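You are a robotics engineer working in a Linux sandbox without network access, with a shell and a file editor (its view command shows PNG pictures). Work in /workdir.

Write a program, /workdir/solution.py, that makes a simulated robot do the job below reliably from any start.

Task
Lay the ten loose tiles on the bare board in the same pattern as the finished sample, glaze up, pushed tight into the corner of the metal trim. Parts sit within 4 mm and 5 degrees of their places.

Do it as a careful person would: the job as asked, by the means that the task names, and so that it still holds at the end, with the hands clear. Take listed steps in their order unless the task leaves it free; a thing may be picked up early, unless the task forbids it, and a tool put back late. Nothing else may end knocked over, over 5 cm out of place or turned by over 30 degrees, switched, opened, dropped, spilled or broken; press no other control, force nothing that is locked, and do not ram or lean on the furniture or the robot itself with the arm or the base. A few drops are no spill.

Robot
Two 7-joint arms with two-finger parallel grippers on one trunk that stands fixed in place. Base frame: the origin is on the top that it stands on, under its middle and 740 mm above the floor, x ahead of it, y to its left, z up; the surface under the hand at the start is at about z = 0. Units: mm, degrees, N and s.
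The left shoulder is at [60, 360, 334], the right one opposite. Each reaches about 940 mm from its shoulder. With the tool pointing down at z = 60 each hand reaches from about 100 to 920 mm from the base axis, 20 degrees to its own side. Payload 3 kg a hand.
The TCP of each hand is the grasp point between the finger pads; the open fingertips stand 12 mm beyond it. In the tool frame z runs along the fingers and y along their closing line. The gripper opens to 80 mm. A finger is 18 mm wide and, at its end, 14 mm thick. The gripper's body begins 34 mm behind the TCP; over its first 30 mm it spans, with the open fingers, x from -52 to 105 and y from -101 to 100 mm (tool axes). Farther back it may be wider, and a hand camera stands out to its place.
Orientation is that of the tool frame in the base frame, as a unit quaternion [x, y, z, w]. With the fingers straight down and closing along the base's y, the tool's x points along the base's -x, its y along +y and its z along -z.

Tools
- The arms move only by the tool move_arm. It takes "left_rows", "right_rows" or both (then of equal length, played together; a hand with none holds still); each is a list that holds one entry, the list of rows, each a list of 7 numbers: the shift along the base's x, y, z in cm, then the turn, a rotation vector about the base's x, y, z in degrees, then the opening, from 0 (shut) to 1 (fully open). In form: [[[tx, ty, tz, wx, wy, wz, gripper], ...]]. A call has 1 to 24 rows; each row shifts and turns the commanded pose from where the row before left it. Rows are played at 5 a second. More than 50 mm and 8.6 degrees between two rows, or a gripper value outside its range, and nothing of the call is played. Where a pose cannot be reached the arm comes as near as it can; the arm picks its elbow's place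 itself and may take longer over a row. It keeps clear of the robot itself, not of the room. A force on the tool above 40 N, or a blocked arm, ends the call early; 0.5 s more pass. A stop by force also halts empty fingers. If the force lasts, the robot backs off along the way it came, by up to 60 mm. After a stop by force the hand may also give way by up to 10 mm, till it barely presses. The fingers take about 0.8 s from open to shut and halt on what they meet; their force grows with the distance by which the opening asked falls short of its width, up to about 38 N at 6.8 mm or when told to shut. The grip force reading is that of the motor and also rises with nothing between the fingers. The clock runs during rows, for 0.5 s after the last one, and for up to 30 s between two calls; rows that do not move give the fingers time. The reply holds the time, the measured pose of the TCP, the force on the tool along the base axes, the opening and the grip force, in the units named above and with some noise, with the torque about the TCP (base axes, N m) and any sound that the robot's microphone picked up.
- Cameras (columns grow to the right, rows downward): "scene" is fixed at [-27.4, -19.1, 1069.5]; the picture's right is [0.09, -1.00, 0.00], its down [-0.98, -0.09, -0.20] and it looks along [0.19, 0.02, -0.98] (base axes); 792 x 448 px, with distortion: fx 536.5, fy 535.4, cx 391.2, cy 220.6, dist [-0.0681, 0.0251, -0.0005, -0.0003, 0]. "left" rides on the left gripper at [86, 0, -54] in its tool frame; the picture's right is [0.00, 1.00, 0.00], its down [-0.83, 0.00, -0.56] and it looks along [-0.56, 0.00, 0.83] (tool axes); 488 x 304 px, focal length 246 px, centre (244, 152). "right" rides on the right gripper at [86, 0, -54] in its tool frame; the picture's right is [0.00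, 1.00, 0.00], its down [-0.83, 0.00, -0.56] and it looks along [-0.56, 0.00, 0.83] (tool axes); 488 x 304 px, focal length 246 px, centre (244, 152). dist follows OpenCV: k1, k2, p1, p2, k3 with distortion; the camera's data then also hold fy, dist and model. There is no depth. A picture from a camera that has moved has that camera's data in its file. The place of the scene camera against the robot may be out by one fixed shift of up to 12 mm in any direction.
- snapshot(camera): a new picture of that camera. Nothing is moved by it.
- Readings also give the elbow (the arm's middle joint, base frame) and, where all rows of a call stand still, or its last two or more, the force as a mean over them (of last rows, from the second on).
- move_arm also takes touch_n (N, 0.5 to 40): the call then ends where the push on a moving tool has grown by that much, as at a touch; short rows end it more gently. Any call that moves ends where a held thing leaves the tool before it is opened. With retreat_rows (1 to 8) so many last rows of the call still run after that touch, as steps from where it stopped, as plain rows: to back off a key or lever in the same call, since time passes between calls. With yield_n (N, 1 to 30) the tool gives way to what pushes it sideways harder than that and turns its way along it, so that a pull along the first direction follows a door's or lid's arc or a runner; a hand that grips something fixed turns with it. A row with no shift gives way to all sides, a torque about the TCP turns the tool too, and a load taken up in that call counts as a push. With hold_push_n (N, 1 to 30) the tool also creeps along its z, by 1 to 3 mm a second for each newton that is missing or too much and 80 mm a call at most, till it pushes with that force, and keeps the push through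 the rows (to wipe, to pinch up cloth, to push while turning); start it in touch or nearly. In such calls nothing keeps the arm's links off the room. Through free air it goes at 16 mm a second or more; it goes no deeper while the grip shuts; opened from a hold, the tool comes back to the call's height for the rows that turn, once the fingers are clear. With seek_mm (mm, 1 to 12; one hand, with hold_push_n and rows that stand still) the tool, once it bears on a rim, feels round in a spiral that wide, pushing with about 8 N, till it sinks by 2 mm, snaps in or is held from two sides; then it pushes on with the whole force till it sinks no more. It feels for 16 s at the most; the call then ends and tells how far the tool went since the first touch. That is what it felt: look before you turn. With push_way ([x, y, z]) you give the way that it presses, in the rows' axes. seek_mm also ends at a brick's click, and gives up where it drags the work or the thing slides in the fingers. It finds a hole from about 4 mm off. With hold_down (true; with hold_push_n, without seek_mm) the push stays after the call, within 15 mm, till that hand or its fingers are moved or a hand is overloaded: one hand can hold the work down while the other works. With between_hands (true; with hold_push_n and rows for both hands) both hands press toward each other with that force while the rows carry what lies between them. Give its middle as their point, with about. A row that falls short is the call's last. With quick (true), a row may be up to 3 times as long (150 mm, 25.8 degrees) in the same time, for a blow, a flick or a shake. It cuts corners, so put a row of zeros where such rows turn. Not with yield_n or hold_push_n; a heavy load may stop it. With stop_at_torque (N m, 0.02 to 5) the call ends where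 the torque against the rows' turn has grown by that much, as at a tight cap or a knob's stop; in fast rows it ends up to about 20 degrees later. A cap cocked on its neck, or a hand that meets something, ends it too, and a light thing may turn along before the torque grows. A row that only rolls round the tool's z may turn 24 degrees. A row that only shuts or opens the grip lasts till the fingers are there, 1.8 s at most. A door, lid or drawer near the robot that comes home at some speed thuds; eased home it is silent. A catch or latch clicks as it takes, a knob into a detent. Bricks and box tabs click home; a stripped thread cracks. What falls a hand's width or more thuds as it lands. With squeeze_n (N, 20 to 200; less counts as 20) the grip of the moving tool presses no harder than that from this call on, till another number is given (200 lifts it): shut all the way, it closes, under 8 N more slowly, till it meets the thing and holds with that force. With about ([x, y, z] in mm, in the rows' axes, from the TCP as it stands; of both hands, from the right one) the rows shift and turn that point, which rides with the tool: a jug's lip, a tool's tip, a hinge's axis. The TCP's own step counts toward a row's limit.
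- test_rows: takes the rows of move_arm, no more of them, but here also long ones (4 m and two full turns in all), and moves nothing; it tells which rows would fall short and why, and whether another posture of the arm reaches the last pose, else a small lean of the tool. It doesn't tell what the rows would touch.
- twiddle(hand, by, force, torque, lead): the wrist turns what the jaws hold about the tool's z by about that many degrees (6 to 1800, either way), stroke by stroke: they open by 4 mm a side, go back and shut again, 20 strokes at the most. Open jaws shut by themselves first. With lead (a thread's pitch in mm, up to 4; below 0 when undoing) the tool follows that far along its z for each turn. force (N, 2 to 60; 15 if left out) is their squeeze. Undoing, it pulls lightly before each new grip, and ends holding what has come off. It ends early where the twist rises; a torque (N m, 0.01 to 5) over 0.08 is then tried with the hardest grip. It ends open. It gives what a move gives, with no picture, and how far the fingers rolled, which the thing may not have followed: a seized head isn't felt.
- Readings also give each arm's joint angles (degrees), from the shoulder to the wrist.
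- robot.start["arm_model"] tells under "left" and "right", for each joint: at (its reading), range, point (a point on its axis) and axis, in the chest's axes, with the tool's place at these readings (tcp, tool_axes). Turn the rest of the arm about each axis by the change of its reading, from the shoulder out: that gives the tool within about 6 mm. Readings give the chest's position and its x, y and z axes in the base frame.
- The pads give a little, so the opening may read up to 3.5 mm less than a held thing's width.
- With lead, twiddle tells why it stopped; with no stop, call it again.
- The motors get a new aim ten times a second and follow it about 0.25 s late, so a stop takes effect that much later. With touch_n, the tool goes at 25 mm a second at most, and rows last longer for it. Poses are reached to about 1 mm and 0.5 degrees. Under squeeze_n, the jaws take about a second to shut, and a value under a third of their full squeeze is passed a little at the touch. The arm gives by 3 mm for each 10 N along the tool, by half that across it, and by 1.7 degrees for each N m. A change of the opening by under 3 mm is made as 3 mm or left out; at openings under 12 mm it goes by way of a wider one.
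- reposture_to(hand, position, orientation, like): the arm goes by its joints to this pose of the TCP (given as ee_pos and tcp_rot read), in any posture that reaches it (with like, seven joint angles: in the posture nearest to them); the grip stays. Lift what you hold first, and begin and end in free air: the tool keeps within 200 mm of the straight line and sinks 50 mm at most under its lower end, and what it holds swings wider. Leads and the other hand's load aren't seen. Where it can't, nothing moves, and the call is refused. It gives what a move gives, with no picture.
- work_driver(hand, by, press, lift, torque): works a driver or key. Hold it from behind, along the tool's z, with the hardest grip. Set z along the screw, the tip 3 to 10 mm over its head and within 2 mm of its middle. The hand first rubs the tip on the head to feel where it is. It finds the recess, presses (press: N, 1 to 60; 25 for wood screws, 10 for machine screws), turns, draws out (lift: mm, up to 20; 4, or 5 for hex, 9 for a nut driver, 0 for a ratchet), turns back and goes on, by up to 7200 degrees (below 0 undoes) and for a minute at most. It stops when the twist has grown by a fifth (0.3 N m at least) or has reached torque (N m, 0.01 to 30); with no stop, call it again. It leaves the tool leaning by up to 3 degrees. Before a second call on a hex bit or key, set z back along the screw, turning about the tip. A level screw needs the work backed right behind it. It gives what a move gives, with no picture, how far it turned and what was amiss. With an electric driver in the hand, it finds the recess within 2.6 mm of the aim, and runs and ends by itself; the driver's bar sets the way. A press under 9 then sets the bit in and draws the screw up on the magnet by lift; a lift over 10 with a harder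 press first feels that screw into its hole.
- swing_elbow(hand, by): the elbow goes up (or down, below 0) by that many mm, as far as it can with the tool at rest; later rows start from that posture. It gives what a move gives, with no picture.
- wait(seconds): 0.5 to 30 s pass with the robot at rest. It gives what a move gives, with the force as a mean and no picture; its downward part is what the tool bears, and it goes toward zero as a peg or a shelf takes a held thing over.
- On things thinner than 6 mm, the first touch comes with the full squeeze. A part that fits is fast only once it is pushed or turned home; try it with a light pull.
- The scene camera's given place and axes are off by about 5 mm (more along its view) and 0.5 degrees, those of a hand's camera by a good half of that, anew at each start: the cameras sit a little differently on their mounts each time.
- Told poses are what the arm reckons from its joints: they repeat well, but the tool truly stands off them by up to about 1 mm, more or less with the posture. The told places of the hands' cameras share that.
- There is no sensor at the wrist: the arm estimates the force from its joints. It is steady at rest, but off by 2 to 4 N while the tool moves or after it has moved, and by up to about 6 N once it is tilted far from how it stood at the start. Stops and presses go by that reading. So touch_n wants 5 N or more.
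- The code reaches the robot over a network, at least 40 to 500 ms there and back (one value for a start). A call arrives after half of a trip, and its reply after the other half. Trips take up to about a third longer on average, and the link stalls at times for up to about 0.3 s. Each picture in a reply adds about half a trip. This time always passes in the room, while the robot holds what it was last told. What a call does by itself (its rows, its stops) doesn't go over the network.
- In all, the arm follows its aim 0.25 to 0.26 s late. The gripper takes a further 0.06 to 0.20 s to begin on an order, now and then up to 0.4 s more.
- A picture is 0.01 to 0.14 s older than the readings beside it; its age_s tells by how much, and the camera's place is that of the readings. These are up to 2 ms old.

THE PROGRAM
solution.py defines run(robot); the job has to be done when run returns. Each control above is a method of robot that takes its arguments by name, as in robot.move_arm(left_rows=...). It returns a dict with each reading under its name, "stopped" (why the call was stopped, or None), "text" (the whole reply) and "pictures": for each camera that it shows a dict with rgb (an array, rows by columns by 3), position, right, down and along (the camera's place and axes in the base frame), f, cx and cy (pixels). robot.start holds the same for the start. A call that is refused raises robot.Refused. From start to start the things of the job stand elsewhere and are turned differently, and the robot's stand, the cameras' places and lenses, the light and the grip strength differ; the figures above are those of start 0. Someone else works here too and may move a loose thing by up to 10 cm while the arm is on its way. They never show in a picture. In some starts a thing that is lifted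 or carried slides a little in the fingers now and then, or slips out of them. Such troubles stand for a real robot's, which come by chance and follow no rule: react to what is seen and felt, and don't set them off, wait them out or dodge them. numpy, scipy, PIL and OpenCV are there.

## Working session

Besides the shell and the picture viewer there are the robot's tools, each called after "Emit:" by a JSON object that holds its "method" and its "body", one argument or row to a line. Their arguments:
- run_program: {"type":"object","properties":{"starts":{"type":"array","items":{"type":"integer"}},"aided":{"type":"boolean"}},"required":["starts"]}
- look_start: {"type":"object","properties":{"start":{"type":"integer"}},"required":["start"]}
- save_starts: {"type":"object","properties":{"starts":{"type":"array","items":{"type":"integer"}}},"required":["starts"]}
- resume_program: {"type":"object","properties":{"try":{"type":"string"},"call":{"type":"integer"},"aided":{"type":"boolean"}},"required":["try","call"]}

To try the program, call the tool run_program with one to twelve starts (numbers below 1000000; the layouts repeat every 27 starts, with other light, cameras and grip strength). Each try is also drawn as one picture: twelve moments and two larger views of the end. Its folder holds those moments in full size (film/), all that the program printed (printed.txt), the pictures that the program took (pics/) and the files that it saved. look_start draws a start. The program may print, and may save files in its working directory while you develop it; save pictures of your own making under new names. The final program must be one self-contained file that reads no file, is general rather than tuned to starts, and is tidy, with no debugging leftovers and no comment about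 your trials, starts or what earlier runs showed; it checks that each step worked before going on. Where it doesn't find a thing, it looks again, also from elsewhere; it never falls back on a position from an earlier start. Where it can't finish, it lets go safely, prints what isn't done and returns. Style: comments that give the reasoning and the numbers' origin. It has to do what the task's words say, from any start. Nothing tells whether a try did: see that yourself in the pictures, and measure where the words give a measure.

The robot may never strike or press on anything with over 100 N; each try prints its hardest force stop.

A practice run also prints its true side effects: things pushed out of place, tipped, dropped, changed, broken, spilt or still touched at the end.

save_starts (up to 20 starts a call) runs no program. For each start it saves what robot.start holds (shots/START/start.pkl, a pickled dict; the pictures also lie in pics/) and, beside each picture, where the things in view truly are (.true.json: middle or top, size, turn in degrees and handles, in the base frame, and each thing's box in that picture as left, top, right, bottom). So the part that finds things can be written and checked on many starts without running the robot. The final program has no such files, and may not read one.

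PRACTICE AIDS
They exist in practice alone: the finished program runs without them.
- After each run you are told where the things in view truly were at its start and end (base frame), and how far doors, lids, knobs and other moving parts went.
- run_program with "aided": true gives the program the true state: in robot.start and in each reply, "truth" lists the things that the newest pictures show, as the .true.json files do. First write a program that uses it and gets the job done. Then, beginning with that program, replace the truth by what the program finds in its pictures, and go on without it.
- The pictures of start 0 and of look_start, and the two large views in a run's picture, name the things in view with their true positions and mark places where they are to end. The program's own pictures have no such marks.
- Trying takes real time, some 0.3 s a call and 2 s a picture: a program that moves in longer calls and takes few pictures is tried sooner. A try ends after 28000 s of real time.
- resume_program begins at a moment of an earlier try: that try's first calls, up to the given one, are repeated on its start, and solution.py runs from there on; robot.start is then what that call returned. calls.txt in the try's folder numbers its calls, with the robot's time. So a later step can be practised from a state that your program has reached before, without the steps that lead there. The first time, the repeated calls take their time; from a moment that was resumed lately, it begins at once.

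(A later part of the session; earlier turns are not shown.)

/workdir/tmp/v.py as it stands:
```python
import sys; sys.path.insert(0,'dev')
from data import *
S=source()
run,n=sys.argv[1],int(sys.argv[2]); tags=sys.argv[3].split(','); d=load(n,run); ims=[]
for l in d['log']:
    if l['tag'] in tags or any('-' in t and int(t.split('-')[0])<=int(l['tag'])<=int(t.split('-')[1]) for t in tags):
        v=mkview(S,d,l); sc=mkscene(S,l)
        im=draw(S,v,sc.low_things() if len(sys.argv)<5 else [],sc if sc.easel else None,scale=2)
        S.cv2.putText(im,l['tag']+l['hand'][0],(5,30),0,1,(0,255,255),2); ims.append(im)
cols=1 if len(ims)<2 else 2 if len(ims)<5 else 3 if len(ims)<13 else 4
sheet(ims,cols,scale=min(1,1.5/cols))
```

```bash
        faces = [way @ shift(-inner - TRIM_WIDTH, 0, 0 if trim_ahead else BOARD_TOP)]
        if trim_ahead and not scene.laid:
            faces.append(way @ shift(inner, 0, BOARD_TOP))
        bare = scene.supposing(scene.board.pose, [], scene.loose)
        spaces = self.body.spaces(bare.board, bare)
        return cheapest([(0, spaces, face, length(move), FULL_OPENING, bound) for face in faces],
                        push_stance)

    @staticmethod
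    def strides(start, end):
        """The first stride from one pose of the board to another, and how many it takes."""
        move = (inverse(start) @ end)[:2, 3]
        count = int(length(move) / STRIDE) + 1
        return move / count, count

    def board_room(self, pose):
        """The board's distance from the robot, from tall things and from the table's edge."""
        balls = as_balls(apply(pose, Board(pose).edges()[:, 0]))
        return np.array([ball_gaps(balls[None], self.fixed)[0],
                         box_gaps(balls, self.scene.tall_boxes()).min(),
                         min(map(self.scene.inside_table, balls))])

    def can_slide(self, start, end, laid):
        """Whether the board can be slid along one leg, with the loose tiles out of the way."""
        rooms = np.array([self.board_room(pose) for pose in np.linspace(start, end, 10)])
        if (rooms < np.minimum(rooms[[0, -1]].min(0) - 1, 10)).any():
            return False
        move, count = self.strides(start, end)
        return all(self.board_push(self.scene.supposing(start @ shift(*move * done), laid, []), move,
                                   1.5 * EASY) for done in range(count))

    @staticmethod
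    def track(poses, margin):
        """Boxes round what the board sweeps on its way through these poses."""
        boxes = []
        for start, end in zip(poses, poses[1:]):
            move = (inverse(start) @ end)[:2, 3]
            boxes.append(box(start, (*np.minimum(move, 0) - TRIM_WIDTH, 0),
                             (*np.maximum(move, 0) + BOARD_INSIDE, TRIM_TOP), margin))
        return boxes

    def tiles_in(self, boxes):
        return [tile for tile in self.scene.loose if box_gaps(tile.balls(), boxes).min() < 0]

    def slideway(self, start, goal, laid):
        """The board's poses on a way of up to two legs along its axes. Small ones are left out."""
        move = (inverse(start @ BOARD_MIDDLE) @ goal @ BOARD_MIDDLE)[:2, 3]
        legs = [shift(*leg) for leg in np.diag(move) if length(leg) > 8]
        ways = [list(itertools.accumulate([start, *order], np.matmul))
                for order in itertools.permutations(legs)]

        def make(poses):
            possible = all(self.can_slide(a, b, laid) for a, b in zip(poses, poses[1:]))
            return Choice(poses, 0) if possible else None

        return cheapest([(0.6 * len(self.tiles_in(self.track(way, 12))), way) for way in ways], make)

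    def place_cost(self, scene, place, bound):
        """How hard it is to set a tile down near a place and push it there."""
        spaces = self.body.spaces(scene=scene)

        def make(gaps):
            pushing = self.pushing_cost(scene, place, gaps, bound)
            goal = place.at(scene.board.pose @ shift(*gaps) @ place.pose)
            options = [(penalty, space, goal, grip) for space in spaces for penalty, grip in grips(goal)]
            put = np.isfinite(pushing) and cheapest(options, put_stance, bound)
            return Choice(gaps, max(pushing, put.cost)) if put else None

        best = cheapest([each for each in landings(place) if each[0] < 1], make, bound)
        return best.cost if best else np.inf

    def working_spot(self, home):
        """Where the hands get at all places that are left, and whence the board can come home.

        It may lie so close to an arm's foot or the post that no hand fits in between.
        """
        scene, start, places = self.scene, self.scene.board.pose, self.scene.places
        done, needed = len(scene.laid), np.minimum(self.board_room(start) - 1, 10)

        def make(spot):
            if (self.board_room(spot) < needed).any():
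                return None
            worst = 0
            for count in reversed(range(done, len(places))):
                then = scene.supposing(spot, places[:count], [])
                worst = max(worst, self.place_cost(then, places[count], EASY + 0.8))
                if np.isinf(worst):
                    return None
            there = self.slideway(start, spot, places[:done])
            # Within 25 mm, half of what the task allows, the board counts as not moved.
            back = there and (apart(spot, home) <= 25 or self.slideway(spot, home, places))
            return Choice(spot, worst + there.cost) if back else None

        distances = [0] + [sign * each for each in (24, 50, 80, 120, 160, 200, 250, 300) for sign in (1, -1)]
        best = cheapest([(any(move) + 0.3 * np.count_nonzero(move) + np.abs(move).sum() / 150,
                          start @ shift(*move)) for move in itertools.product(distances, repeat=2)], make)
        return best.value if best else start
E
cat > src/70_job.py <<'E'


# ---------------------------------------------------------------------------------------------
# The job
# ---------------------------------------------------------------------------------------------

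FIRMLY = 25.0                    # N that end a push; the fully tiled board slides at half that
CREEP = 2.0                      # mm a row while pushing; much faster, the board jams on the table
SNUG = 1.5                       # mm and degrees: twice the error of measuring a laid tile
PATIENCE = 30                    # steps that may pass without a further tile being laid


class Job:
    def __init__(self, robot):
        self.scene = Scene()
        self.body = Body(robot, self.scene)
        self.eyes, self.planner = Eyes(self.body), Planner(self.body)
        self.carrying = None                # the transfer that is under way
        self.home = self.spot = None        # where the board belongs, and where it is worked on
        self.done = False

    # ----- handling a tile

    def holds_tile(self):
        """The pads give by a millimetre or so."""
        return abs(self.body.stance.arm.width - (PITCH - JOINT - 1)) < 4

    def pick_up(self, transfer):
        body, tile, arm = self.body, transfer.tile, transfer.pick.arm
        body.enter(transfer.pick)
        change = self.eyes.tile_correction(body.snap(arm), tile)
        if body.space(arm, tile).route(transfer.put, PITCH, transfer.load) is None:
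            raise Blocked(f"no clear way to carry the {tile}")
        over, at = (change @ tool for tool in transfer.pick.tools)
        body.lower(arm, at)
        body.glide(arm, [0])
        if not self.holds_tile():
            raise Blocked(f"the fingers didn't close on the {tile}")
        self.scene.loose.remove(tile)
        self.carrying = transfer
        body.glide(arm, [over])
        self.check_hold()

    def check_hold(self):
        if not self.holds_tile():
            raise Trouble("a tile slipped out of the fingers")

    def put_down(self, stance):
        """Sets the carried tile down as planned, and makes sure that it lies there."""
        body, arm, load = self.body, stance.arm, self.carrying.load
        body.travel(stance, load)
        self.check_hold()
        over, at = stance.tools
        tile = load.at(at @ load.pose)
        if tile.pose[2, 3] > BOARD_TOP / 2:
            change = self.eyes.board_correction(body.snap(arm), load.at(over @ load.pose))
            over, at = change @ over, change @ at
        body.lower(arm, at, 6)              # a tile that has slid in the fingers lands early
        self.check_hold()
        body.glide(arm, [RELEASE_OPENING])
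        self.carrying = None
        self.scene.loose.append(tile)
        body.glide(arm, [over])
        tile.pose = self.eyes.tile_correction(body.snap(arm), tile) @ tile.pose

    def carry(self, transfer):
        self.pick_up(transfer)
        self.put_down(transfer.put)

    def drag(self, tile, stance, goal):
        """Slides a tile along under the fingertips, as one does with a coin."""
        body, arm = self.body, stance.arm
        body.enter(stance)
        _, start, end, over = stance.tools
        body.lower(arm, above(start, -8), 14)
        with contextlib.suppress(Blocked):  # the hand sinks with a tile that comes off its perch
            body.glide(arm, [shift(*(end - start)[:2, 3]) @ arm.aim], 2 * CREEP,
                       hold_push_n=GENTLY - 2, push_way=[0, 0, -1])
        body.lift(arm, over[2, 3])
        tile.pose = goal.pose
        self.eyes.take_stock(goal.pose[:3, 3])

    def clear_away(self, tiles, reserved=()):
        """Takes one of the tiles to a free spot, or else slides one to where it can be gripped."""
        transfer = next(filter(None, (self.planner.aside(tile, reserved) for tile in tiles)), None)
        if transfer:
            self.carry(transfer)
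            return
        for tile in tiles:
            drag = self.planner.drag(tile)
            if drag:
                self.drag(tile, *drag.value)
                return
        self.spot = None
        raise Trouble(f"no hand gets at the {tiles[0]}")

    # ----- laying

    def stroke(self, stance):
        """A push on the board or a tile on it: down, along and up, placed by a look from above."""
        body, arm = self.body, stance.arm
        body.enter(stance)
        change = self.eyes.board_correction(body.snap(arm))
        _, start, end, _ = (change @ tool for tool in stance.tools)
        body.lower(arm, start)
        body.glide(arm, [end], CREEP, touch_n=FIRMLY)
        clear = shift(*(start - end)[:3, 3] * STAND_OFF / max(apart(start, end), STAND_OFF)) @ end
        body.glide(arm, [clear, clear, above(clear)])

    def misfit(self, tile, place):
        """A tile's gaps to its place along the board's axes, and how far it is twisted."""
        pose = inverse(self.scene.board.pose) @ tile.pose
        return (pose - place.pose)[:2, 3], abs(wrap(yaw_of(pose) - yaw_of(place.pose), tile.symmetry))

    def is_home(self, tile, place, slack=SNUG):
        gaps, twist = self.misfit(tile, place)
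        return self.can_be_pushed(tile, place) and gaps.max() < slack and twist < slack + 0.5

    def can_be_pushed(self, tile, place):
        gaps, twist = self.misfit(tile, place)
        return tile.colour == place.colour and gaps.min() > -3 and twist < 12

    def push(self, tile, place, axis, overshoot):
        stance = self.planner.push(self.scene, tile, place, axis, overshoot)
        if stance is None:
            raise Trouble(f"no hand gets behind the {tile}")
        self.stroke(stance)
        gaps = self.misfit(tile, place)[0] * (np.arange(2) != axis)
        tile.pose = self.scene.board.pose @ shift(*gaps) @ place.pose

    def push_home(self, tile, place):
        """Pushes from both open sides, the long way first, until the tile is seen to lie tight."""
        for attempt in range(4):
            gaps, twist = self.misfit(tile, place)
            for axis in np.argsort(-gaps):
                if gaps[axis] > SNUG / 2 or twist > SNUG:
                    self.push(tile, place, axis, OVERSHOOT + 0.7 * attempt)
            self.eyes.inspect([tile], 1 + (attempt > 0))
            if self.is_home(tile, place, SNUG + 0.4 * attempt):
                self.scene.accept(tile)
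                return
        raise Trouble(f"the {tile} doesn't go home")

    def lay_next(self):
        """One step toward filling the next place."""
        scene, planner = self.scene, self.planner
        place, strays = scene.places[len(scene.laid)], scene.strays()
        for tile in strays:
            if self.is_home(tile, place):
                scene.accept(tile)
                return
            if len(strays) == 1 and self.can_be_pushed(tile, place) and planner.can_push(tile, place):
                self.push_home(tile, place)
                return
        tiles = [tile for tile in strays or scene.loose if tile.colour == place.colour]
        if not tiles and not strays:
            raise Trouble(f"no {place} was found")
        transfer = len(strays) < 2 and planner.fetch(tiles, place)
        if transfer:
            self.carry(transfer)
            return
        # Either a tile on or by the board keeps the fingers out, or ours needs a fresh grip.
        near = [box(scene.board.pose @ shift(*place.pose[:2, 3]), (-30, -30, 0), (110, 110, TRIM_TOP))]
        self.clear_away(strays[::-1] or planner.tiles_in(near) + tiles, near)

    def check_all(self):
        """Looks at every glaze and measures where the rows end; one with a gap is pushed again."""
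        scene = self.scene
        ends = [(tile, place, axis) for tile, place in zip(scene.laid, scene.places) for axis in (0, 1)
                if place.corners()[:, axis].max() > (CELLS - 0.5) * PITCH]
        views = self.eyes.inspect([tile for tile, _, _ in ends], 3)
        if not self.eyes.check_glazes(views):
            raise Trouble("a laid tile has gone")
        loose = [(tile, place, axis) for tile, place, axis in ends
                 if self.misfit(tile, place)[0][axis] > SNUG + 1]
        for end in loose:
            self.push(*end, OVERSHOOT + 1)
        self.done = not loose

    # ----- the board

    def slide_board(self, goal):
        """One step toward getting the board to a pose. Tells whether there was one to make."""
        scene, planner = self.scene, self.planner
        way = planner.slideway(scene.board.pose, goal, scene.places[:len(scene.laid)])
        if way is None or len(way.value) < 2:
            return False
        move, _ = planner.strides(*way.value[:2])
        stance = planner.board_push(scene, move)
        tiles = planner.tiles_in(planner.track(way.value, 12 if stance else 35))
        if tiles:
            self.clear_away(tiles, planner.track(way.value, 40))
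        elif stance:
            self.stroke(stance)
            scene.move_board(scene.board.pose @ shift(*move))
            self.eyes.inspect([])
        return bool(tiles or stance)

    # ----- the whole

    def step(self):
        """Does the next thing that is due."""
        scene = self.scene
        if self.home is None:
            self.eyes.get_to_know()
            self.home = scene.board.pose
        elif scene.perched():
            self.clear_away(scene.perched())
        elif len(scene.laid) == len(scene.places):
            if not self.slide_board(self.home):
                self.check_all()
        elif self.spot is None:
            self.spot = self.planner.working_spot(self.home)
        elif scene.strays() or not self.slide_board(self.spot):
            self.lay_next()

    def free_hand(self):
        """Puts back what the working hand holds, or failing that lowers it, and lifts the hand."""
        body, arm = self.body, self.body.stance.arm
        if self.carrying and self.holds_tile():
            with contextlib.suppress(Trouble):
                body.lift(arm)
                stance = put_stance(body.space(arm), self.carrying.tile, self.carrying.grip)
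                if stance:
                    self.put_down(stance)
        if self.carrying and self.holds_tile():
            with contextlib.suppress(Trouble):
                body.lower(arm, above(arm.pose, self.carrying.grip[2, 3] - arm.pose[2, 3]))
        self.carrying = None
        if arm.width > arm.opening + 5:
            body.glide(arm, [min(arm.width + 9, FULL_OPENING)])
        body.lift(arm)

    def recover(self, trouble):
        """Gets the hand clear and finds out how things stand."""
        board, point = self.scene.board.pose, self.body.stance.arm.pose[:3, 3] * (1, 1, 0)
        self.free_hand()
        self.eyes.take_stock(point)
        if apart(board @ BOARD_MIDDLE, self.scene.board.pose @ BOARD_MIDDLE) > 15:
            self.spot = None
            if not isinstance(trouble, Blocked):    # someone else has moved it, which is let be
                self.home = self.scene.board.pose @ inverse(board) @ self.home

    def work(self):
        for arm in self.body.arms:
            # A hand may start right beside the easel; straight up is the one way known to be free.
            with contextlib.suppress(Trouble):
                self.body.lift(arm, TALLEST + 80)
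        most, steps, trouble = 0, 0, None
        while not self.done and steps < PATIENCE:
            try:
                if trouble and self.home is not None:
                    self.recover(trouble)
                trouble = None
                self.step()
            except Trouble as new:
                print(f"Looking again: {new}.")
                trouble = new
                self.body.blame(trouble)
            steps = 0 if len(self.scene.laid) > most else steps + 1
            most = max(most, len(self.scene.laid))

    def finish(self):
        """Lets go, takes the hands clear and reports."""
        scene = self.scene
        if self.body.stance:
            with contextlib.suppress(Trouble):
                self.free_hand()
        for arm in self.body.arms:
            with contextlib.suppress(Trouble):
                self.body.park(arm)
        if self.done:
            print("All tiles lie tight in the sample's pattern.")
        elif self.home is None:
            print("Not done: the sample, the board or the tiles weren't found; nothing is laid.")
        elif len(scene.laid) < len(scene.places):
            print("Not done, still to lay:", ", ".join(map(str, scene.places[len(scene.laid):])))
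        else:
            print("Not done: all tiles are laid, but they weren't seen to lie tight.")
        if self.home is not None and apart(self.home, scene.board.pose) > 40:
            print("Not done: the board isn't back where it lay.")


def run(robot):
    job = Job(robot)
    try:
        job.work()
    finally:
        job.finish()
E
cat > tmp/e2.py <<'E'
import sys; sys.path.insert(0,'dev')
from ed import sub
sub('10','''        def rests(tile):
            on_board = box_gaps(as_balls(tile.pose[:3, 3]), self.board.solids()[:1]) < 1
            return not tile.is_askew() and (on_board or tile.pose[2, 3] < 2)

        return [tile for tile in self.loose if not rests(tile)]
''','''        return [tile for tile in self.loose if not self.bears(tile)]

    def bears(self, tile):
        on_board = box_gaps(as_balls(tile.pose[:3, 3]), self.board.solids()[:1]) < 1
        return not tile.is_askew() and (on_board or tile.pose[2, 3] < 2)

    def missing(self):
        """The colours of the tiles that the pattern needs and that aren't accounted for."""
        have = collections.Counter(tile.colour for tile in self.loose + self.laid)
        return list((collections.Counter(place.colour for place in self.places) - have).elements())

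    def accept(self, tile):
        """Counts a tile as laid. Once it lies tight, its place is surer than any measurement."""
        tile.pose = self.board.pose @ self.places[len(self.laid)].pose
        self.loose.remove(tile)
        self.laid.append(tile)
''')
sub('00','import contextlib\n','import collections\nimport contextlib\n')
sub('10','''        self.loose, self.laid = [], []
''','''        self.loose, self.laid = [], []
        self.places = []                    # the pattern: tiles in the board's frame, in order
''')
sub('10','''    def boxes(self, margin=LOW_MARGIN):
        low = ''','''    def middle(self):
        return (self.pose @ BOARD_MIDDLE)[:3, 3]

    def boxes(self, margin=LOW_MARGIN):
        low = ''')
sub('50','''    def snap(self, arm, picture=None):
        picture = picture or self.robot''','''    def space(self, arm, without=None):
        """An arm's space as the other one stands now."""
        return Space(arm, self.other(arm), self.other(arm).posture, self.scene, without)

    def blame(self, trouble):
        if self.stance:
            self.stance.arm.letdowns.append((self.stance.tools[0], trouble.blame))

    def snap(self, arm):
        picture = self.robot''')
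sub('50','''    def hop(self''','''    def lift(self, arm, height=HOVER + BOARD_TOP + FINGER_TIP):
        """Straight up to a height, unless the hand is there already."""
        if arm.pose[2, 3] < height - 2:
            self.glide(arm, [above(arm.aim, height - arm.aim[2, 3])])

    def hop(self''')
sub('50','''        arm, other = stance.arm, self.other(stance.arm)
        space = Space(arm, other, other.posture, self.scene)
''','''        arm, space = stance.arm, self.space(stance.arm)
''')
sub('60','''    def fetch(self''','''    def can_push(self, tile, place):
        gaps = (inverse(self.scene.board.pose) @ tile.pose - place.pose)[:2, 3]
        return np.isfinite(self.pushing_cost(self.scene.without(tile), place, gaps))

    def fetch(self''')
sub('60','''                later = copy.copy(scene)
                later.loose = [other for other in scene.loose if other is not tile]
                transfer.cost += self.pushing_cost(later, place, gaps)
''','''                transfer.cost += self.pushing_cost(scene.without(tile), place, gaps)
''')
sub('10','''    def inside_table(''','''    def without(self, tile):
        scene = copy.copy(self)
        scene.loose = [other for other in self.loose if other is not tile]
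        return scene

    def inside_table(''')
T='dev/trace.py'
sub(T,'''_wrap(Planner,'dislodge',lambda r,s,t:f"{t} {_st(r)}")''','''_wrap(Planner,'drag',lambda r,s,t:f"{t} {_p(t.pose)} {r and (_st(r.value[0]),_p(r.value[1].pose))}")''')
sub(T,'''lambda r,*a: str(r and ([_p(p@BOARD_MIDDLE)[[0,1,3]] for p in r.poses],round(r.cost,1))))''','''lambda r,s,h: f"{(inverse(s.scene.board.pose)@r)[:2,3]}")''')
sub(T,'lambda r,s,st,c:','lambda r,s,st:')
sub(T,'''_wrap(Eyes,'correction',lambda r,s,v,t,*a:f"{t} {(r@v.tool-v.tool)[:2,3]} {yaw_of(r):.1f} q{_T['q']}")''','''_wrap(Eyes,'tile_correction',lambda r,s,v,t:f"{t} {(r@v.tool-v.tool)[:2,3]} {yaw_of(r):.1f} q{_T['q']}")
_wrap(Eyes,'board_correction',lambda r,s,v,*a:f"{(r@v.tool-v.tool)[:2,3]} {yaw_of(r):.1f} q{_T['q']}")''')
sub(T,'{s.missing()}','{s.scene.missing()}')
sub(T,'s.places[','s.scene.places[')
sub(T,'''_wrap(Job,'seat',lambda r,s,v:f"slid {r[1]} tilt {tilt_of(r[0].pose):.0f}")
''','')
sub(T,'''def _snap2(s,arm,picture=None):
    r=None if picture else s.robot.snapshot(camera=arm.name); picture=picture or r['pictures'][arm.name]
''','''def _snap2(s,arm):
    view=_snap(s,arm); r=_T['reply']; picture=r['pictures'][arm.name]
''')
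sub(T,'return _snap(s,arm,picture)','return view')
sub(T,'''            _T['t']=r.get''','''            _T['reply']=r; _T['t']=r.get''')
sub(T,'''    _log('PRINT',*a)
''','''    _log('PRINT',*a,'q',_T.get('q')); _T['n']=_T.get('n',0)+1
    if _T['n']>=12: globals()['PATIENCE']=0
''')
sub(T,'MOST_TROUBLES=8\n','')
E
python3 tmp/e2.py; sh dev/build.sh; df -h /workdir | tail -1; du -sh runs/017_start135 runs/017_start135/*
```

```text
nogit
/dev/vda        252G  2.8G   79G   4% /
98M	runs/017_start135
```

Emit:
{"method": "run_program", "body": {
  "starts": [162,163,166,169,182,147],
  "aided": true
}}

```text
start 162: the program ran to its end; ended at 1684 s after 923 calls; force stops 0; side effects: none; picture: runs/019_start162/film.png
truly, at the start (base frame, mm): bare backer board middle [283.0, -122.0, 12.0], turned -90.0 degrees; yellow square tile middle [309.0, -283.0, 6.0], turned 7.0 degrees; white oblong tile middle [250.0, 44.0, 6.0], turned -178.0 degrees; white oblong tile middle [253.0, -416.0, 6.0], turned -25.0 degrees; blue square tile middle [515.0, 73.0, 6.0], turned 127.0 degrees; blue square tile middle [361.0, -430.0, 6.0], turned -9.0 degrees; green oblong tile middle [343.0, 307.0, 6.0], turned -42.0 degrees; green oblong tile middle [193.0, -310.0, 6.0], turned 16.0 degrees; yellow square tile middle [329.0, 113.0, 6.0], turned 87.0 degrees; white oblong tile middle [498.0, -375.0, 6.0], turned -128.0 degrees; tile sample middle [522.0, -115.0, 127.0], turned -90.0 degrees
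truly, at the end (base frame, mm): bare backer board middle [283.0, -122.0, 12.0], turned -90.0 degrees; yellow square tile middle [309.0, -283.0, 6.0], turned 7.0 degrees; white oblong tile middle [253.0, -416.0, 6.0], turned -25.0 degrees; blue square tile middle [515.0, 73.0, 6.0], turned 127.0 degrees; blue square tile middle [361.0, -430.0, 6.0], turned -9.0 degrees; green oblong tile middle [343.0, 307.0, 6.0], turned -42.0 degrees; green oblong tile middle [193.0, -310.0, 6.0], turned 16.0 degrees; yellow square tile middle [363.0, -42.0, 19.0], turned 0.0 degrees; white oblong tile middle [345.0, -319.0, 15.0], turned 113.0 degrees
Not done, still to lay: white oblong tile, white oblong tile, blue square tile, blue square tile, green oblong tile, green oblong tile, green oblong tile, yellow square tile, white oblong tile

start 163: the program ran to its end; ended at 1300 s after 675 calls; force stops 1, the hardest at 55 N; side effects: none; picture: runs/019_start163/film.png
truly, at the start (base frame, mm): bare backer board middle [250.0, 291.0, 12.0], turned 177.0 degrees; yellow square tile middle [420.0, 189.0, 6.0], turned 40.0 degrees; white oblong tile middle [294.0, 491.0, 6.0], turned -18.0 degrees; white oblong tile middle [104.0, -36.0, 6.0], turned -71.0 degrees; blue square tile middle [427.0, 286.0, 6.0], turned -28.0 degrees; blue square tile middle [328.0, 26.0, 6.0], turned 98.0 degrees; green oblong tile middle [492.0, 606.0, 6.0], turned -10.0 degrees; green oblong tile middle [98.0, 98.0, 6.0], turned 5.0 degrees; green oblong tile middle [86.0, 573.0, 6.0], turned -165.0 degrees; yellow square tile middle [439.0, 450.0, 6.0], turned -124.0 degrees; white oblong tile middle [472.0, -39.0, 6.0], turned -149.0 degrees; tile sample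 middle [578.0, 248.0, 127.0], turned -89.0 degrees
truly, at the end (base frame, mm): bare backer board middle [330.0, 284.0, 12.0], turned 177.0 degrees; yellow square tile middle [405.0, 200.0, 19.0], turned 87.0 degrees; white oblong tile middle [355.0, 229.0, 19.0], turned -93.0 degrees; white oblong tile middle [258.0, 337.0, 19.0], turned -93.0 degrees; blue square tile middle [303.0, 206.0, 19.0], turned 87.0 degrees; blue square tile middle [251.0, 209.0, 19.0], turned -3.0 degrees; green oblong tile middle [388.0, 355.0, 19.0], turned -3.0 degrees; green oblong tile middle [280.0, 258.0, 19.0], turned -3.0 degrees; green oblong tile middle [334.0, 307.0, 19.0], turned -3.0 degrees; yellow square tile middle [311.0, 359.0, 19.0], turned 87.0 degrees; white oblong tile middle [409.0, 277.0, 19.0], turned -93.0 degrees
All tiles lie tight in the sample's pattern.
Not done: the board isn't back where it lay.

start 166: the program ran to its end; ended at 773 s after 449 calls; force stops 1, the hardest at 40 N; side effects: none; picture: runs/019_start166/film.png
truly, at the start (base frame, mm): bare backer board middle [335.0, -154.0, 12.0], turned -180.0 degrees; yellow square tile middle [512.0, -342.0, 6.0], turned -24.0 degrees; white oblong tile middle [314.0, 293.0, 6.0], turned -131.0 degrees; white oblong tile middle [229.0, -422.0, 6.0], turned -5.0 degrees; blue square tile middle [169.0, 28.0, 6.0], turned 94.0 degrees; blue square tile middle [417.0, -400.0, 6.0], turned 146.0 degrees; green oblong tile middle [197.0, 280.0, 6.0], turned -108.0 degrees; green oblong tile middle [305.0, -321.0, 6.0], turned -4.0 degrees; green oblong tile middle [474.0, 77.0, 6.0], turned 36.0 degrees; yellow square tile middle [274.0, 95.0, 6.0], turned -15.0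 degrees; white oblong tile middle [313.0, -513.0, 6.0], turned 26.0 degrees; tile sample middle [617.0, -114.0, 127.0], turned -91.0 degrees
truly, at the end (base frame, mm): bare backer board middle [335.0, -154.0, 12.0], turned -180.0 degrees; yellow square tile middle [312.0, -80.0, 19.0], turned 90.0 degrees; white oblong tile middle [415.0, -157.0, 19.0], turned -90.0 degrees; white oblong tile middle [261.0, -106.0, 19.0], turned 90.0 degrees; blue square tile middle [313.0, -234.0, 19.0], turned -180.0 degrees; blue square tile middle [261.0, -234.0, 19.0], turned -180.0 degrees; green oblong tile middle [389.0, -80.0, 19.0], turned 0.0 degrees; green oblong tile middle [287.0, -183.0, 19.0], turned -180.0 degrees; green oblong tile middle [338.0, -132.0, 19.0], turned 0.0 degrees; yellow square tile middle [415.0, -234.0, 19.0], turned 90.0 degrees; white oblong tile middle [364.0, -208.0, 19.0], turned 90.0 degrees
All tiles lie tight in the sample's pattern.

start 169: the program ran to its end; ended at 1051 s after 545 calls; force stops 0; side effects: none; picture: runs/019_start169/film.png
truly, at the start (base frame, mm): bare backer board middle [329.0, -13.0, 12.0], turned 0.0 degrees; yellow square tile middle [421.0, -228.0, 6.0], turned 87.0 degrees; white oblong tile middle [357.0, 226.0, 6.0], turned -89.0 degrees; white oblong tile middle [297.0, -216.0, 6.0], turned -34.0 degrees; blue square tile middle [211.0, 279.0, 6.0], turned 101.0 degrees; blue square tile middle [347.0, -332.0, 6.0], turned 28.0 degrees; green oblong tile middle [348.0, 381.0, 6.0], turned -122.0 degrees; green oblong tile middle [82.0, -118.0, 6.0], turned 30.0 degrees; green oblong tile middle [93.0, 133.0, 6.0], turned 67.0 degrees; yellow square tile middle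 [480.0, 199.0, 6.0], turned 78.0 degrees; white oblong tile middle [229.0, -456.0, 6.0], turned 55.0 degrees; tile sample middle [608.0, -93.0, 127.0], turned -98.0 degrees
truly, at the end (base frame, mm): bare backer board middle [325.0, -12.0, 12.0], turned 0.0 degrees; yellow square tile middle [245.0, 67.0, 19.0], turned 90.0 degrees; white oblong tile middle [245.0, -10.0, 19.0], turned -90.0 degrees; white oblong tile middle [296.0, 41.0, 19.0], turned 90.0 degrees; blue square tile middle [398.0, 67.0, 19.0], turned 90.0 degrees; blue square tile middle [347.0, 67.0, 19.0], turned 180.0 degrees; green oblong tile middle [322.0, -35.0, 19.0], turned 0.0 degrees; green oblong tile middle [271.0, -87.0, 19.0], turned 180.0 degrees; green oblong tile middle [373.0, 16.0, 19.0], turned 180.0 degrees; yellow square tile middle [348.0, -87.0, 19.0], turned -90.0 degrees; white oblong tile middle [399.0, -61.0, 19.0], turned -90.0 degrees
All tiles lie tight in the sample's pattern.

start 182: the program ran to its end; ended at 731 s after 473 calls; force stops 0; side effects: none; picture: runs/019_start182/film.png
truly, at the start (base frame, mm): bare backer board middle [253.0, 81.0, 12.0], turned -91.0 degrees; yellow square tile middle [527.0, -218.0, 6.0], turned 104.0 degrees; white oblong tile middle [271.0, 252.0, 6.0], turned -13.0 degrees; white oblong tile middle [379.0, -110.0, 6.0], turned -48.0 degrees; blue square tile middle [513.0, 365.0, 6.0], turned 34.0 degrees; blue square tile middle [189.0, -174.0, 6.0], turned -107.0 degrees; green oblong tile middle [288.0, 366.0, 6.0], turned -60.0 degrees; green oblong tile middle [207.0, -98.0, 6.0], turned -2.0 degrees; green oblong tile middle [423.0, 252.0, 6.0], turned -83.0 degrees; yellow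 square tile middle [394.0, 465.0, 6.0], turned 81.0 degrees; white oblong tile middle [210.0, -329.0, 6.0], turned 92.0 degrees; tile sample middle [605.0, 100.0, 127.0], turned -77.0 degrees
truly, at the end (base frame, mm): bare backer board middle [254.0, 81.0, 12.0], turned -91.0 degrees; yellow square tile middle [334.0, 160.0, 19.0], turned -91.0 degrees; white oblong tile middle [257.0, 161.0, 19.0], turned -1.0 degrees; white oblong tile middle [308.0, 109.0, 19.0], turned -1.0 degrees; blue square tile middle [333.0, 7.0, 19.0], turned 179.0 degrees; blue square tile middle [333.0, 58.0, 19.0], turned 179.0 degrees; green oblong tile middle [180.0, 136.0, 19.0], turned 89.0 degrees; green oblong tile middle [282.0, 33.0, 19.0], turned 89.0 degrees; green oblong tile middle [231.0, 84.0, 19.0], turned -91.0 degrees; yellow square tile middle [179.0, 59.0, 19.0], turned -1.0 degrees; white oblong tile middle [205.0, 8.0, 19.0], turned -1.0 degrees
All tiles lie tight in the sample's pattern.

start 147: the program ran to its end; ended at 1060 s after 561 calls; force stops 0; side effects: none; picture: runs/019_start147/film.png
truly, at the start (base frame, mm): bare backer board middle [291.0, -106.0, 12.0], turned -94.0 degrees; yellow square tile middle [487.0, -374.0, 6.0], turned -40.0 degrees; white oblong tile middle [352.0, 66.0, 6.0], turned -12.0 degrees; white oblong tile middle [304.0, -408.0, 6.0], turned -12.0 degrees; blue square tile middle [466.0, 153.0, 6.0], turned -150.0 degrees; blue square tile middle [169.0, -520.0, 6.0], turned 161.0 degrees; green oblong tile middle [189.0, 269.0, 6.0], turned -179.0 degrees; green oblong tile middle [346.0, -284.0, 6.0], turned -8.0 degrees; green oblong tile middle [182.0, 101.0, 6.0], turned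 167.0 degrees; yellow square tile middle [294.0, 245.0, 6.0], turned 81.0 degrees; white oblong tile middle [100.0, -181.0, 6.0], turned 86.0 degrees; tile sample middle [593.0, -117.0, 127.0], turned -104.0 degrees
truly, at the end (base frame, mm): bare backer board middle [291.0, -106.0, 12.0], turned -94.0 degrees; yellow square tile middle [216.0, -124.0, 19.0], turned 86.0 degrees; white oblong tile middle [299.0, -27.0, 19.0], turned -4.0 degrees; white oblong tile middle [238.0, -177.0, 19.0], turned -4.0 degrees; blue square tile middle [369.0, -134.0, 19.0], turned -4.0 degrees; blue square tile middle [366.0, -185.0, 19.0], turned -94.0 degrees; green oblong tile middle [220.0, -48.0, 19.0], turned -94.0 degrees; green oblong tile middle [317.0, -156.0, 19.0], turned 86.0 degrees; green oblong tile middle [268.0, -102.0, 19.0], turned 86.0 degrees; yellow square tile middle [376.0, -32.0, 19.0], turned 176.0 degrees; white oblong tile middle [347.0, -81.0, 19.0], turned -4.0 degrees
All tiles lie tight in the sample's pattern.
```

```bash
cd /workdir && cat > dev/lg.sh <<'E'
#!/bin/sh
# summary of logs of a run
for d in /workdir/runs/$1_start*; do echo "== $d"; grep -E "PRINT|working_spot|drag|aside|refused|\||real " $d/log.txt | cut -c1-${2:-200}; done
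E
sh dev/lg.sh 019 230
```

```text
== /workdir/runs/019_start147
[56 102s] working_spot [ 0. -0.] 
[286 507s] PRINT Looking again: no clear way to carry the green oblong tile. q [0.92]
[297 532s] PRINT Looking again: no clear way to carry the green oblong tile. q [0.94]
[347 619s] refused left [ -58.4   23.3   36.  -151.8   91.7  206.4  -33.5] [ -80.6   21.3   34.4 -151.6    7.5  178.4  -61.3]
[348 619s] refused left [ -58.4   23.3   36.  -151.8   91.7  206.4  -33.5] [-100.    18.9   35.  -157.8    7.6  184.7  -50.2]
[349 619s] refused left [ -58.4   23.3   36.  -151.8   91.7  206.4  -33.5] [ -52.3   15.1    6.6 -162.7   14.9  193.1   -8.6]
[350 619s] refused left [ -58.4   23.3   36.  -151.8   91.7  206.4  -33.5] [ -29.1   19.4   -1.5 -151.9   15.1  186.4   -6.9]
[351 619s] refused left [ -58.4   23.3   36.  -151.8   91.7  206.4  -33.5] [ -53.6   17.8   -5.  -156.1    0.4  188.7    5.7]
[351 619s] PRINT Looking again: no clear way for the left arm. q [0.9]
[414 739s] PRINT Looking again: no clear way to carry the yellow square tile. q [0.86]
[425 765s] PRINT Looking again: no clear way to carry the yellow square tile. q [1.0]
[436 797s] PRINT Looking again: no clear way to carry the yellow square tile. q [0.86]
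[447 824s] PRINT Looking again: no clear way to carry the yellow square tile. q [0.92]
[458 853s] PRINT Looking again: no clear way to carry the yellow square tile. q [0.94]
[469 877s] PRINT Looking again: no clear way to carry the yellow square tile. q [1.0]
[561 1060s] PRINT All tiles lie tight in the sample's pattern. q [0.96]
[561 1060s] real 770 cpu 115
== /workdir/runs/019_start162
[37 45s] PRINT Looking again: the board wasn't found. q []
[70 88s] PRINT Looking again: a blue tile wasn't found. q [0.99]
[103 137s] PRINT Looking again: the board wasn't found. q []
[157 230s] working_spot [0. 0.] (6s)
[204 311s] reposture_to | stopped (right hand): the held thing left the tool; the commanded pose is now the measured one
[204 311s] PRINT Looking again: a tile slipped out of the fingers. q [0.87]
[289 490s] PRINT Looking again: the white oblong tile isn't where it should be. q [0.44]
[366 619s] aside yellow square tile r[364.1 -42.8  37.6   0.5   0. ]c0.0 -> r[ 460.  -300.    12.9   90.     0. ]c0.2 grip -0 cost 6.2 (2s)
[372 661s] PRINT Looking again: the yellow square tile isn't where it should be. q [0.55]
[452 793s] aside None 
[452 793s] drag yellow square tile [362.7 -41.5  12.8   0.5   7.8] ('l[363.7  28.   83.7   0.5   0. ]c0.0', array([362.1,  28.5,   0. ,   0.5,   0. ])) 
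[457 833s] move_arm | stopped in row 16 (left hand): the force on the tool changed by as much as was asked
[540 970s] aside yellow square tile r[363.4 -41.1  37.6   0.3   0. ]c0.3 -> r[ 460.  -300.    12.9   90.     0. ]c0.2 grip -0 cost 5.4 
[543 997s] PRINT Looking again: the yellow square tile isn't where it should be. q [0.55]
[623 1122s] aside yellow square tile r[364.2 -41.5  37.6   0.4   0. ]c0.6 -> r[ 460.  -300.    12.9   90.     0. ]c0.2 grip -0 cost 6.8 (3s)
[628 1157s] PRINT Looking again: the yellow square tile isn't where it should be. q [0.52]
[708 1290s] aside None 
[708 1290s] drag yellow square tile [  256.7 -1169.5    24.7    69.2     0. ] None 
[708 1290s] PRINT Looking again: no hand gets at the yellow square tile. q [0.98]
[774 1402s] aside None 
[774 1402s] drag yellow square tile [  256.7 -1169.5    24.7    69.2     0. ] None 
[774 1402s] PRINT Looking again: no hand gets at the yellow square tile. q [0.96]
[840 1505s] working_spot [0. 0.] 
[845 1536s] PRINT Looking again: the white oblong tile isn't where it should be. q [0.52]
[922 1662s] aside None 
[922 1662s] drag yellow square tile [  286.5 -1061.     77.2    -1.5    11.9] None 
[922 1662s] PRINT Looking again: no hand gets at the yellow square tile. q [0.98]
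[923 1684s] PRINT Not done, still to lay: white oblong tile, white oblong tile, blue square tile, blue square tile, green oblong tile, green oblong tile, green oblong tile, yellow square tile, white oblong tile q [0.98]
[923 1684s] real 1420 cpu 482
== /workdir/runs/019_start163
[58 104s] working_spot [-160.  -80.] (302s)
[58 104s] aside blue square tile l[328.4  26.2  12.9   8.5   0. ]c0.0 -> l[ 340.  -120.    12.9  180.     0. ]c0.0 grip -0 cost 1.4 
[71 155s] aside blue square tile r[414.7 292.   14.8 152.3  15. ]c0.5 -> r[ 533.3 -120.    14.8    0.    15. ]c0.1 grip 13 cost 2.9 
[93 198s] aside yellow square tile r[410.1 181.   14.8  40.5  15. ]c0.1 -> r[580.   46.7  14.8  90.   15. ]c0.2 grip -13 cost 2.5 
[216 397s] PRINT Looking again: no clear way to carry the white oblong tile. q [0.85]
[228 431s] PRINT Looking again: no clear way to carry the white oblong tile. q [0.96]
[240 468s] PRINT Looking again: no clear way to carry the white oblong tile. q [0.69]
[396 749s] move_arm | stopped in row 4 (left hand): the force on the tool changed by as much as was asked
[396 749s] PRINT Looking again: stopped in row 4 (left hand): the force on the tool changed by as much as was asked; the commanded pose now lies on the row's line, as far along as the tool got. q [0.93]
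[398 752s] reposture_to | stopped (left hand): the held thing left the tool; the commanded pose is now the measured one
[441 830s] aside None 
[441 830s] drag green oblong tile [491.7 607.    0.  170.2   0. ] ('l[487.5 582.4  71.   80.2   0. ]c0.8', array([487.5, 582.4,   0. , 170.2,   0. ])) 
[448 850s] move_arm | stopped in row 15 (left hand): the force on the tool changed by as much as was asked
[506 960s] PRINT Looking again: no clear way to carry the yellow square tile. q [0.97]
[517 991s] PRINT Looking again: no clear way to carry the yellow square tile. q [1.0]
[528 1020s] PRINT Looking again: no clear way to carry the yellow square tile. q [1.0]
[544 1060s] reposture_to | stops so far: 1, the hardest at 55 N stopped (left hand): the force on the tool passed its limit at 55 N (the readings are from after the stop); the commanded pose is now the measured one
[544 1060s] PRINT Looking again: stopped (left hand): the force on the tool passed its limit at 55 N (the readings are from after the stop); the commanded pose is now the measured one. q [0.8]
[547 1063s] move_arm | stops so far: 1, the hardest at 55 N stopped in row 2 (left hand): the force on the tool changed by as much as was asked
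[561 1094s] PRINT Looking again: no clear way to carry the yellow square tile. q [0.92]
[675 1300s] PRINT All tiles lie tight in the sample's pattern. q [0.93]
[675 1300s] PRINT Not done: the board isn't back where it lay. q [0.93]
[675 1300s] real 1204 cpu 440
== /workdir/runs/019_start166
[56 98s] working_spot [ 0. -0.] 
[301 506s] aside None 
[301 506s] drag green oblong tile [196.3 279.4   0.   71.8   0. ] ('r[260.3 262.5  72.9 116.8  15. ]c2.5', array([262.8, 257.5,   0. ,  71.8,   0. ])) (2s)
[310 534s] move_arm | stopped in row 17 (right hand): the force on the tool changed by as much as was asked
[312 535s] move_arm | stops so far: 1, the hardest at 40 N stopped in row 2 (right hand): the force on the tool passed its limit at 40 N (the readings are from after the stop); the commanded pose is now the measured one
[322 554s] aside None 
[322 554s] drag green oblong tile [197.4 279.7   0.   71.8   0. ] ('r[261.3 262.9  72.9 116.8  15. ]c1.7', array([263.9, 257.9,   0. ,  71.8,   0. ])) 
[325 567s] move_arm | stops so far: 1, the hardest at 40 N stopped in row 17 (right hand): the force on the tool changed by as much as was asked
[449 773s] PRINT All tiles lie tight in the sample's pattern. q [0.84]
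[449 773s] real 591 cpu 63
== /workdir/runs/019_start169
[57 107s] working_spot [  0. -24.] (11s)
[78 165s] move_arm | stopped in row 8 (left hand): the force on the tool changed by as much as was asked
[105 210s] move_arm | stopped in row 2 (left hand): the held thing left the tool; the commanded pose is now the measured one
[105 210s] PRINT Looking again: a tile slipped out of the fingers. q [0.94]
[115 231s] aside white oblong tile r[ 108.8  119.9   25.6 -112.5    0. ]c0.7 -> r[220.  180.   12.9   0.    0. ]c0.0 grip -0 cost 3.4 (3s)
[123 257s] PRINT Looking again: the white oblong tile isn't where it should be. q [0.27]
[174 354s] move_arm | stopped in row 2 (left hand): the held thing left the tool; the commanded pose is now the measured one
[174 354s] PRINT Looking again: a tile slipped out of the fingers. q [0.79]
[184 373s] aside white oblong tile r[ 108.8  119.8   25.6 -112.6    0. ]c1.0 -> r[280.  180.   12.9   0.    0. ]c0.0 grip -0 cost 2.7 
[193 401s] PRINT Looking again: the white oblong tile isn't where it should be. q [0.15]
[367 706s] aside None 
[367 706s] drag green oblong tile [  81.6 -118.2    0.    29.9    0. ] ('l[ 104.1 -157.2   71.   119.9    0. ]c1.9', array([ 104.1, -157.2,    0. ,   29.9,    0. ])) 
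[376 730s] move_arm | stopped in row 15 (left hand): the force on the tool changed by as much as was asked
[400 774s] move_arm | stopped in row 6 (left hand): the force on the tool changed by as much as was asked
[464 888s] PRINT Looking again: no clear way for the right arm. q [0.77]
[467 893s] move_arm | stopped in row 5 (right hand): the force on the tool changed by as much as was asked
[545 1050s] PRINT All tiles lie tight in the sample's pattern. q [0.93]
[545 1050s] real 751 cpu 96
== /workdir/runs/019_start182
[37 47s] PRINT Looking again: the sample's pattern couldn't be read. q []
[90 136s] working_spot [0. 0.] (23s)
[410 620s] aside None 
[410 620s] drag white oblong tile [ 209.6 -329.     0.    92.2    0. ] ('l[ 251.9 -244.3   72.9 -132.8   15. ]c4.4', array([ 257.1, -277.6,    0. ,   92.2,    0. ])) (3s)
[417 642s] move_arm | stopped in row 17 (left hand): the force on the tool changed by as much as was asked
[473 731s] PRINT All tiles lie tight in the sample's pattern. q [0.93]
[473 731s] real 573 cpu 74
```

```bash
cd /workdir && awk -F'[[ ]' '($2>=385 && $2<=470) || ($2>=500 && $2<=580)' runs/019_start163/log.txt | cut -c1-260; sed -n '540,548p' runs/019_start163/calls.txt | cut -c1-250; python3 tmp/v.py 019 163 393-400,536-552
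```

```text
[387 731s] tile_correction green oblong tile [-0.2 -0.3] -0.1 q[1.0] 
[389 735s] lower [ 87.  573.3  14.8] off [-0.2  0.3  0.1] dF [ 0.   0.1 -0.6]
[394 746s] board_correction [-0.   0.5] -0.1 q[0.93] 
[396 749s] move_arm | stopped in row 4 (left hand): the force on the tool changed by as much as was asked
[396 749s] lower [321.3 174.1  27.5] off [-0.   0.1  7.5] dF [ 0.9 -0.3  0.1]
[396 749s] PRINT Looking again: stopped in row 4 (left hand): the force on the tool changed by as much as was asked; the commanded pose now lies on the row's line, as far along as the tool got. q [0.93]
[398 752s] reposture_to | stopped (left hand): the held thing left the tool; the commanded pose is now the measured one
[410 777s] take_stock board [319.9 128.7   0.   87.1   0. ] w[104 -36   0 109   0] y[439 450   0  56   0] g[492 607   0 170   0] g[338 199  13  11   0] (5s)
[410 777s] fetch green oblong tile r[338.5 199.2  25.6  10.6   0. ]c0.0 -> r[319.7 174.2  25.6 177.1   0. ]c0.0 grip -0 cost 0.0 
[413 788s] tile_correction green oblong tile [ 0.4 -0.2] -0.1 q[0.94] 
[415 792s] lower [338.9 199.   25.6] off [ 0.1  0.1 -0.2] dF [ 0.2 -2.5 -0.8]
[419 799s] board_correction [-1.2 -0.8] 0.2 q[0.84] 
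[421 803s] lower [318.5 173.5  25.6] off [ 0.4 -0.4  0.3] dF [-0.7 -0.6  1.4]
[424 805s] tile_correction green oblong tile [-0.8 -1.2] 0.4 q[0.98] 
[427 810s] board_correction [0.1 0.2] 0.0 q[0.8] 
[429 813s] lower [320.9 212.8  26.7] off [ 0.6 -0.2 -0.4] dF [-1.   0.3  1.6]
[432 819s] stroke r[319.5 185.3  71.7  87.1   0. ]c0.0 F [ 0.3  0.3 -1.4] 
[434 822s] board_correction [ 0.1 -0.1] -0.1 q[0.97] 
[436 825s] lower [252.5 155.5  26.7] off [-0.2  0.3  0.1] dF [-0.4 -0.4 -0.5]
[439 829s] stroke r[264.6 155.   71.7  -2.9   0. ]c0.0 F [-1.7 -0.4  0.5] 
[441 830s] inspect board [319.4 128.2  87.1] q[0.8] [-0.8 -0.2  0.4] 
[441 830s] fetch None 
[441 830s] aside None 
[441 830s] drag green oblong tile [491.7 607.    0.  170.2   0. ] ('l[487.5 582.4  71.   80.2   0. ]c0.8', array([487.5, 582.4,   0. , 170.2,   0. ])) 
[448 850s] move_arm | stopped in row 15 (left hand): the force on the tool changed by as much as was asked
[448 850s] lower [491.7 607.   18. ] off [-0.2  0.8  6.2] dF [-0.9 -0.8  1.3]
[460 873s] take_stock board [319.4 128.2   0.   87.1   0. ] w[104 -36   0 109   0] y[439 450   0  56   0] g[488 583   0 170   0] 
[460 873s] fetch green oblong tile l[488.1 583.3  12.9  -9.9   0. ]c0.0 -> l[372.7 222.1  25.6  -2.9   0. ]c1.2 grip -0 cost 2.0 
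[463 880s] tile_correction green oblong tile [ 0.4 -0. ] 0.1 q[0.94] 
[465 884s] lower [488.5 583.3  12.9] off [0.4 0.6 0.3] dF [-0.7  0.2 -0.7]
[506 960s] tile_correction yellow square tile [-0.2  0.6] -0.3 q[0.97] 
[506 960s] PRINT Looking again: no clear way to carry the yellow square tile. q [0.97]
[515 985s] take_stock board [319.8 128.4   0.   87.    0. ] w[104 -36   0 109   0] y[439 450   0  56   0] 
[515 985s] fetch yellow square tile l[ 438.6  450.1   12.9 -124.1    0. ]c0.1 -> l[296.3 226.3  25.6 177.    0. ]c1.8 grip -0 cost 2.7 (3s)
[517 991s] tile_correction yellow square tile [-0.4 -0.4] 0.5 q[1.0] 
[517 991s] PRINT Looking again: no clear way to carry the yellow square tile. q [1.0]
[526 1012s] take_stock board [319.8 128.4   0.   87.    0. ] w[104 -36   0 109   0] y[439 450   0  56   0] 
[526 1012s] fetch yellow square tile l[438.6 449.9  12.9 -33.7   0. ]c0.1 -> l[296.3 226.3  25.6 177.    0. ]c1.8 grip -0 cost 2.7 (3s)
[528 1020s] tile_correction yellow square tile [0.3 0.3] -0.0 q[1.0] 
[528 1020s] PRINT Looking again: no clear way to carry the yellow square tile. q [1.0]
[537 1043s] take_stock board [319.8 128.4   0.   87.    0. ] w[104 -36   0 109   0] y[439 450   0  56   0] 
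[537 1043s] fetch yellow square tile l[439.4 450.9  14.8  56.2  15. ]c0.1 -> l[297.6 226.2  27.5  -3.   15. ]c0.9 grip 1 cost 3.1 (4s)
[539 1053s] tile_correction yellow square tile [0.  0.3] 0.1 q[0.8] 
[541 1056s] lower [439.5 451.2  14.8] off [ 0.1  0.2 -0.1] dF [ 0.9  1.2 -1.3]
[544 1060s] reposture_to | stops so far: 1, the hardest at 55 N stopped (left hand): the force on the tool passed its limit at 55 N (the readings are from after the stop); the commanded pose is now the measured one
[544 1060s] PRINT Looking again: stopped (left hand): the force on the tool passed its limit at 55 N (the readings are from after the stop); the commanded pose is now the measured one. q [0.8]
[547 1063s] move_arm | stops so far: 1, the hardest at 55 N stopped in row 2 (left hand): the force on the tool changed by as much as was asked
[547 1063s] lower [431.8 414.6  14.8] off [ 0.3  0.5 40. ] dF [-0.2  0.   2. ]
[557 1083s] take_stock board [319.8 128.4   0.   87.    0. ] w[104 -36   0 109   0] y[431 413   0  49   0] b[293  50  13  87   0] b[242  53  13  87   0] g[270 102  13 177   0] g[324 152  13 177   0] g[378 200  13 177   0] (2s)
[557 1083s] fetch yellow square tile l[431.1 413.4  12.9 -40.6   0. ]c0.3 -> l[296.3 226.3  25.6 177.    0. ]c1.8 grip -0 cost 2.9 (3s)
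[561 1094s] tile_correction yellow square tile [ 0.6 -0.1] -0.1 q[0.92] 
[561 1094s] PRINT Looking again: no clear way to carry the yellow square tile. q [0.92]
[570 1116s] take_stock board [319.8 128.4   0.   87.    0. ] w[104 -36   0 109   0] y[431 413   0  49   0] 
[570 1116s] fetch yellow square tile l[430.5 414.2  14.8 -40.8  15. ]c0.9 -> l[297.6 226.2  27.5 177.   15. ]c0.9 grip -1 cost 3.8 (3s)
[572 1124s] tile_correction yellow square tile [-0.1  0. ] 0.1 q[0.97] 
[574 1127s] lower [430.3 414.3  14.8] off [ 0.3 -0.1 -0.2] dF [ 0.  -1.8  0.1]
540 1053.6 s test_rows
541 1056.4 s move_arm
542 1058.2 s move_arm
543 1059.3 s move_arm
544 1060.5 s reposture_to
545 1061.4 s move_arm
546 1061.6 s test_rows
547 1063.3 s move_arm
548 1064.9 s move_arm
```

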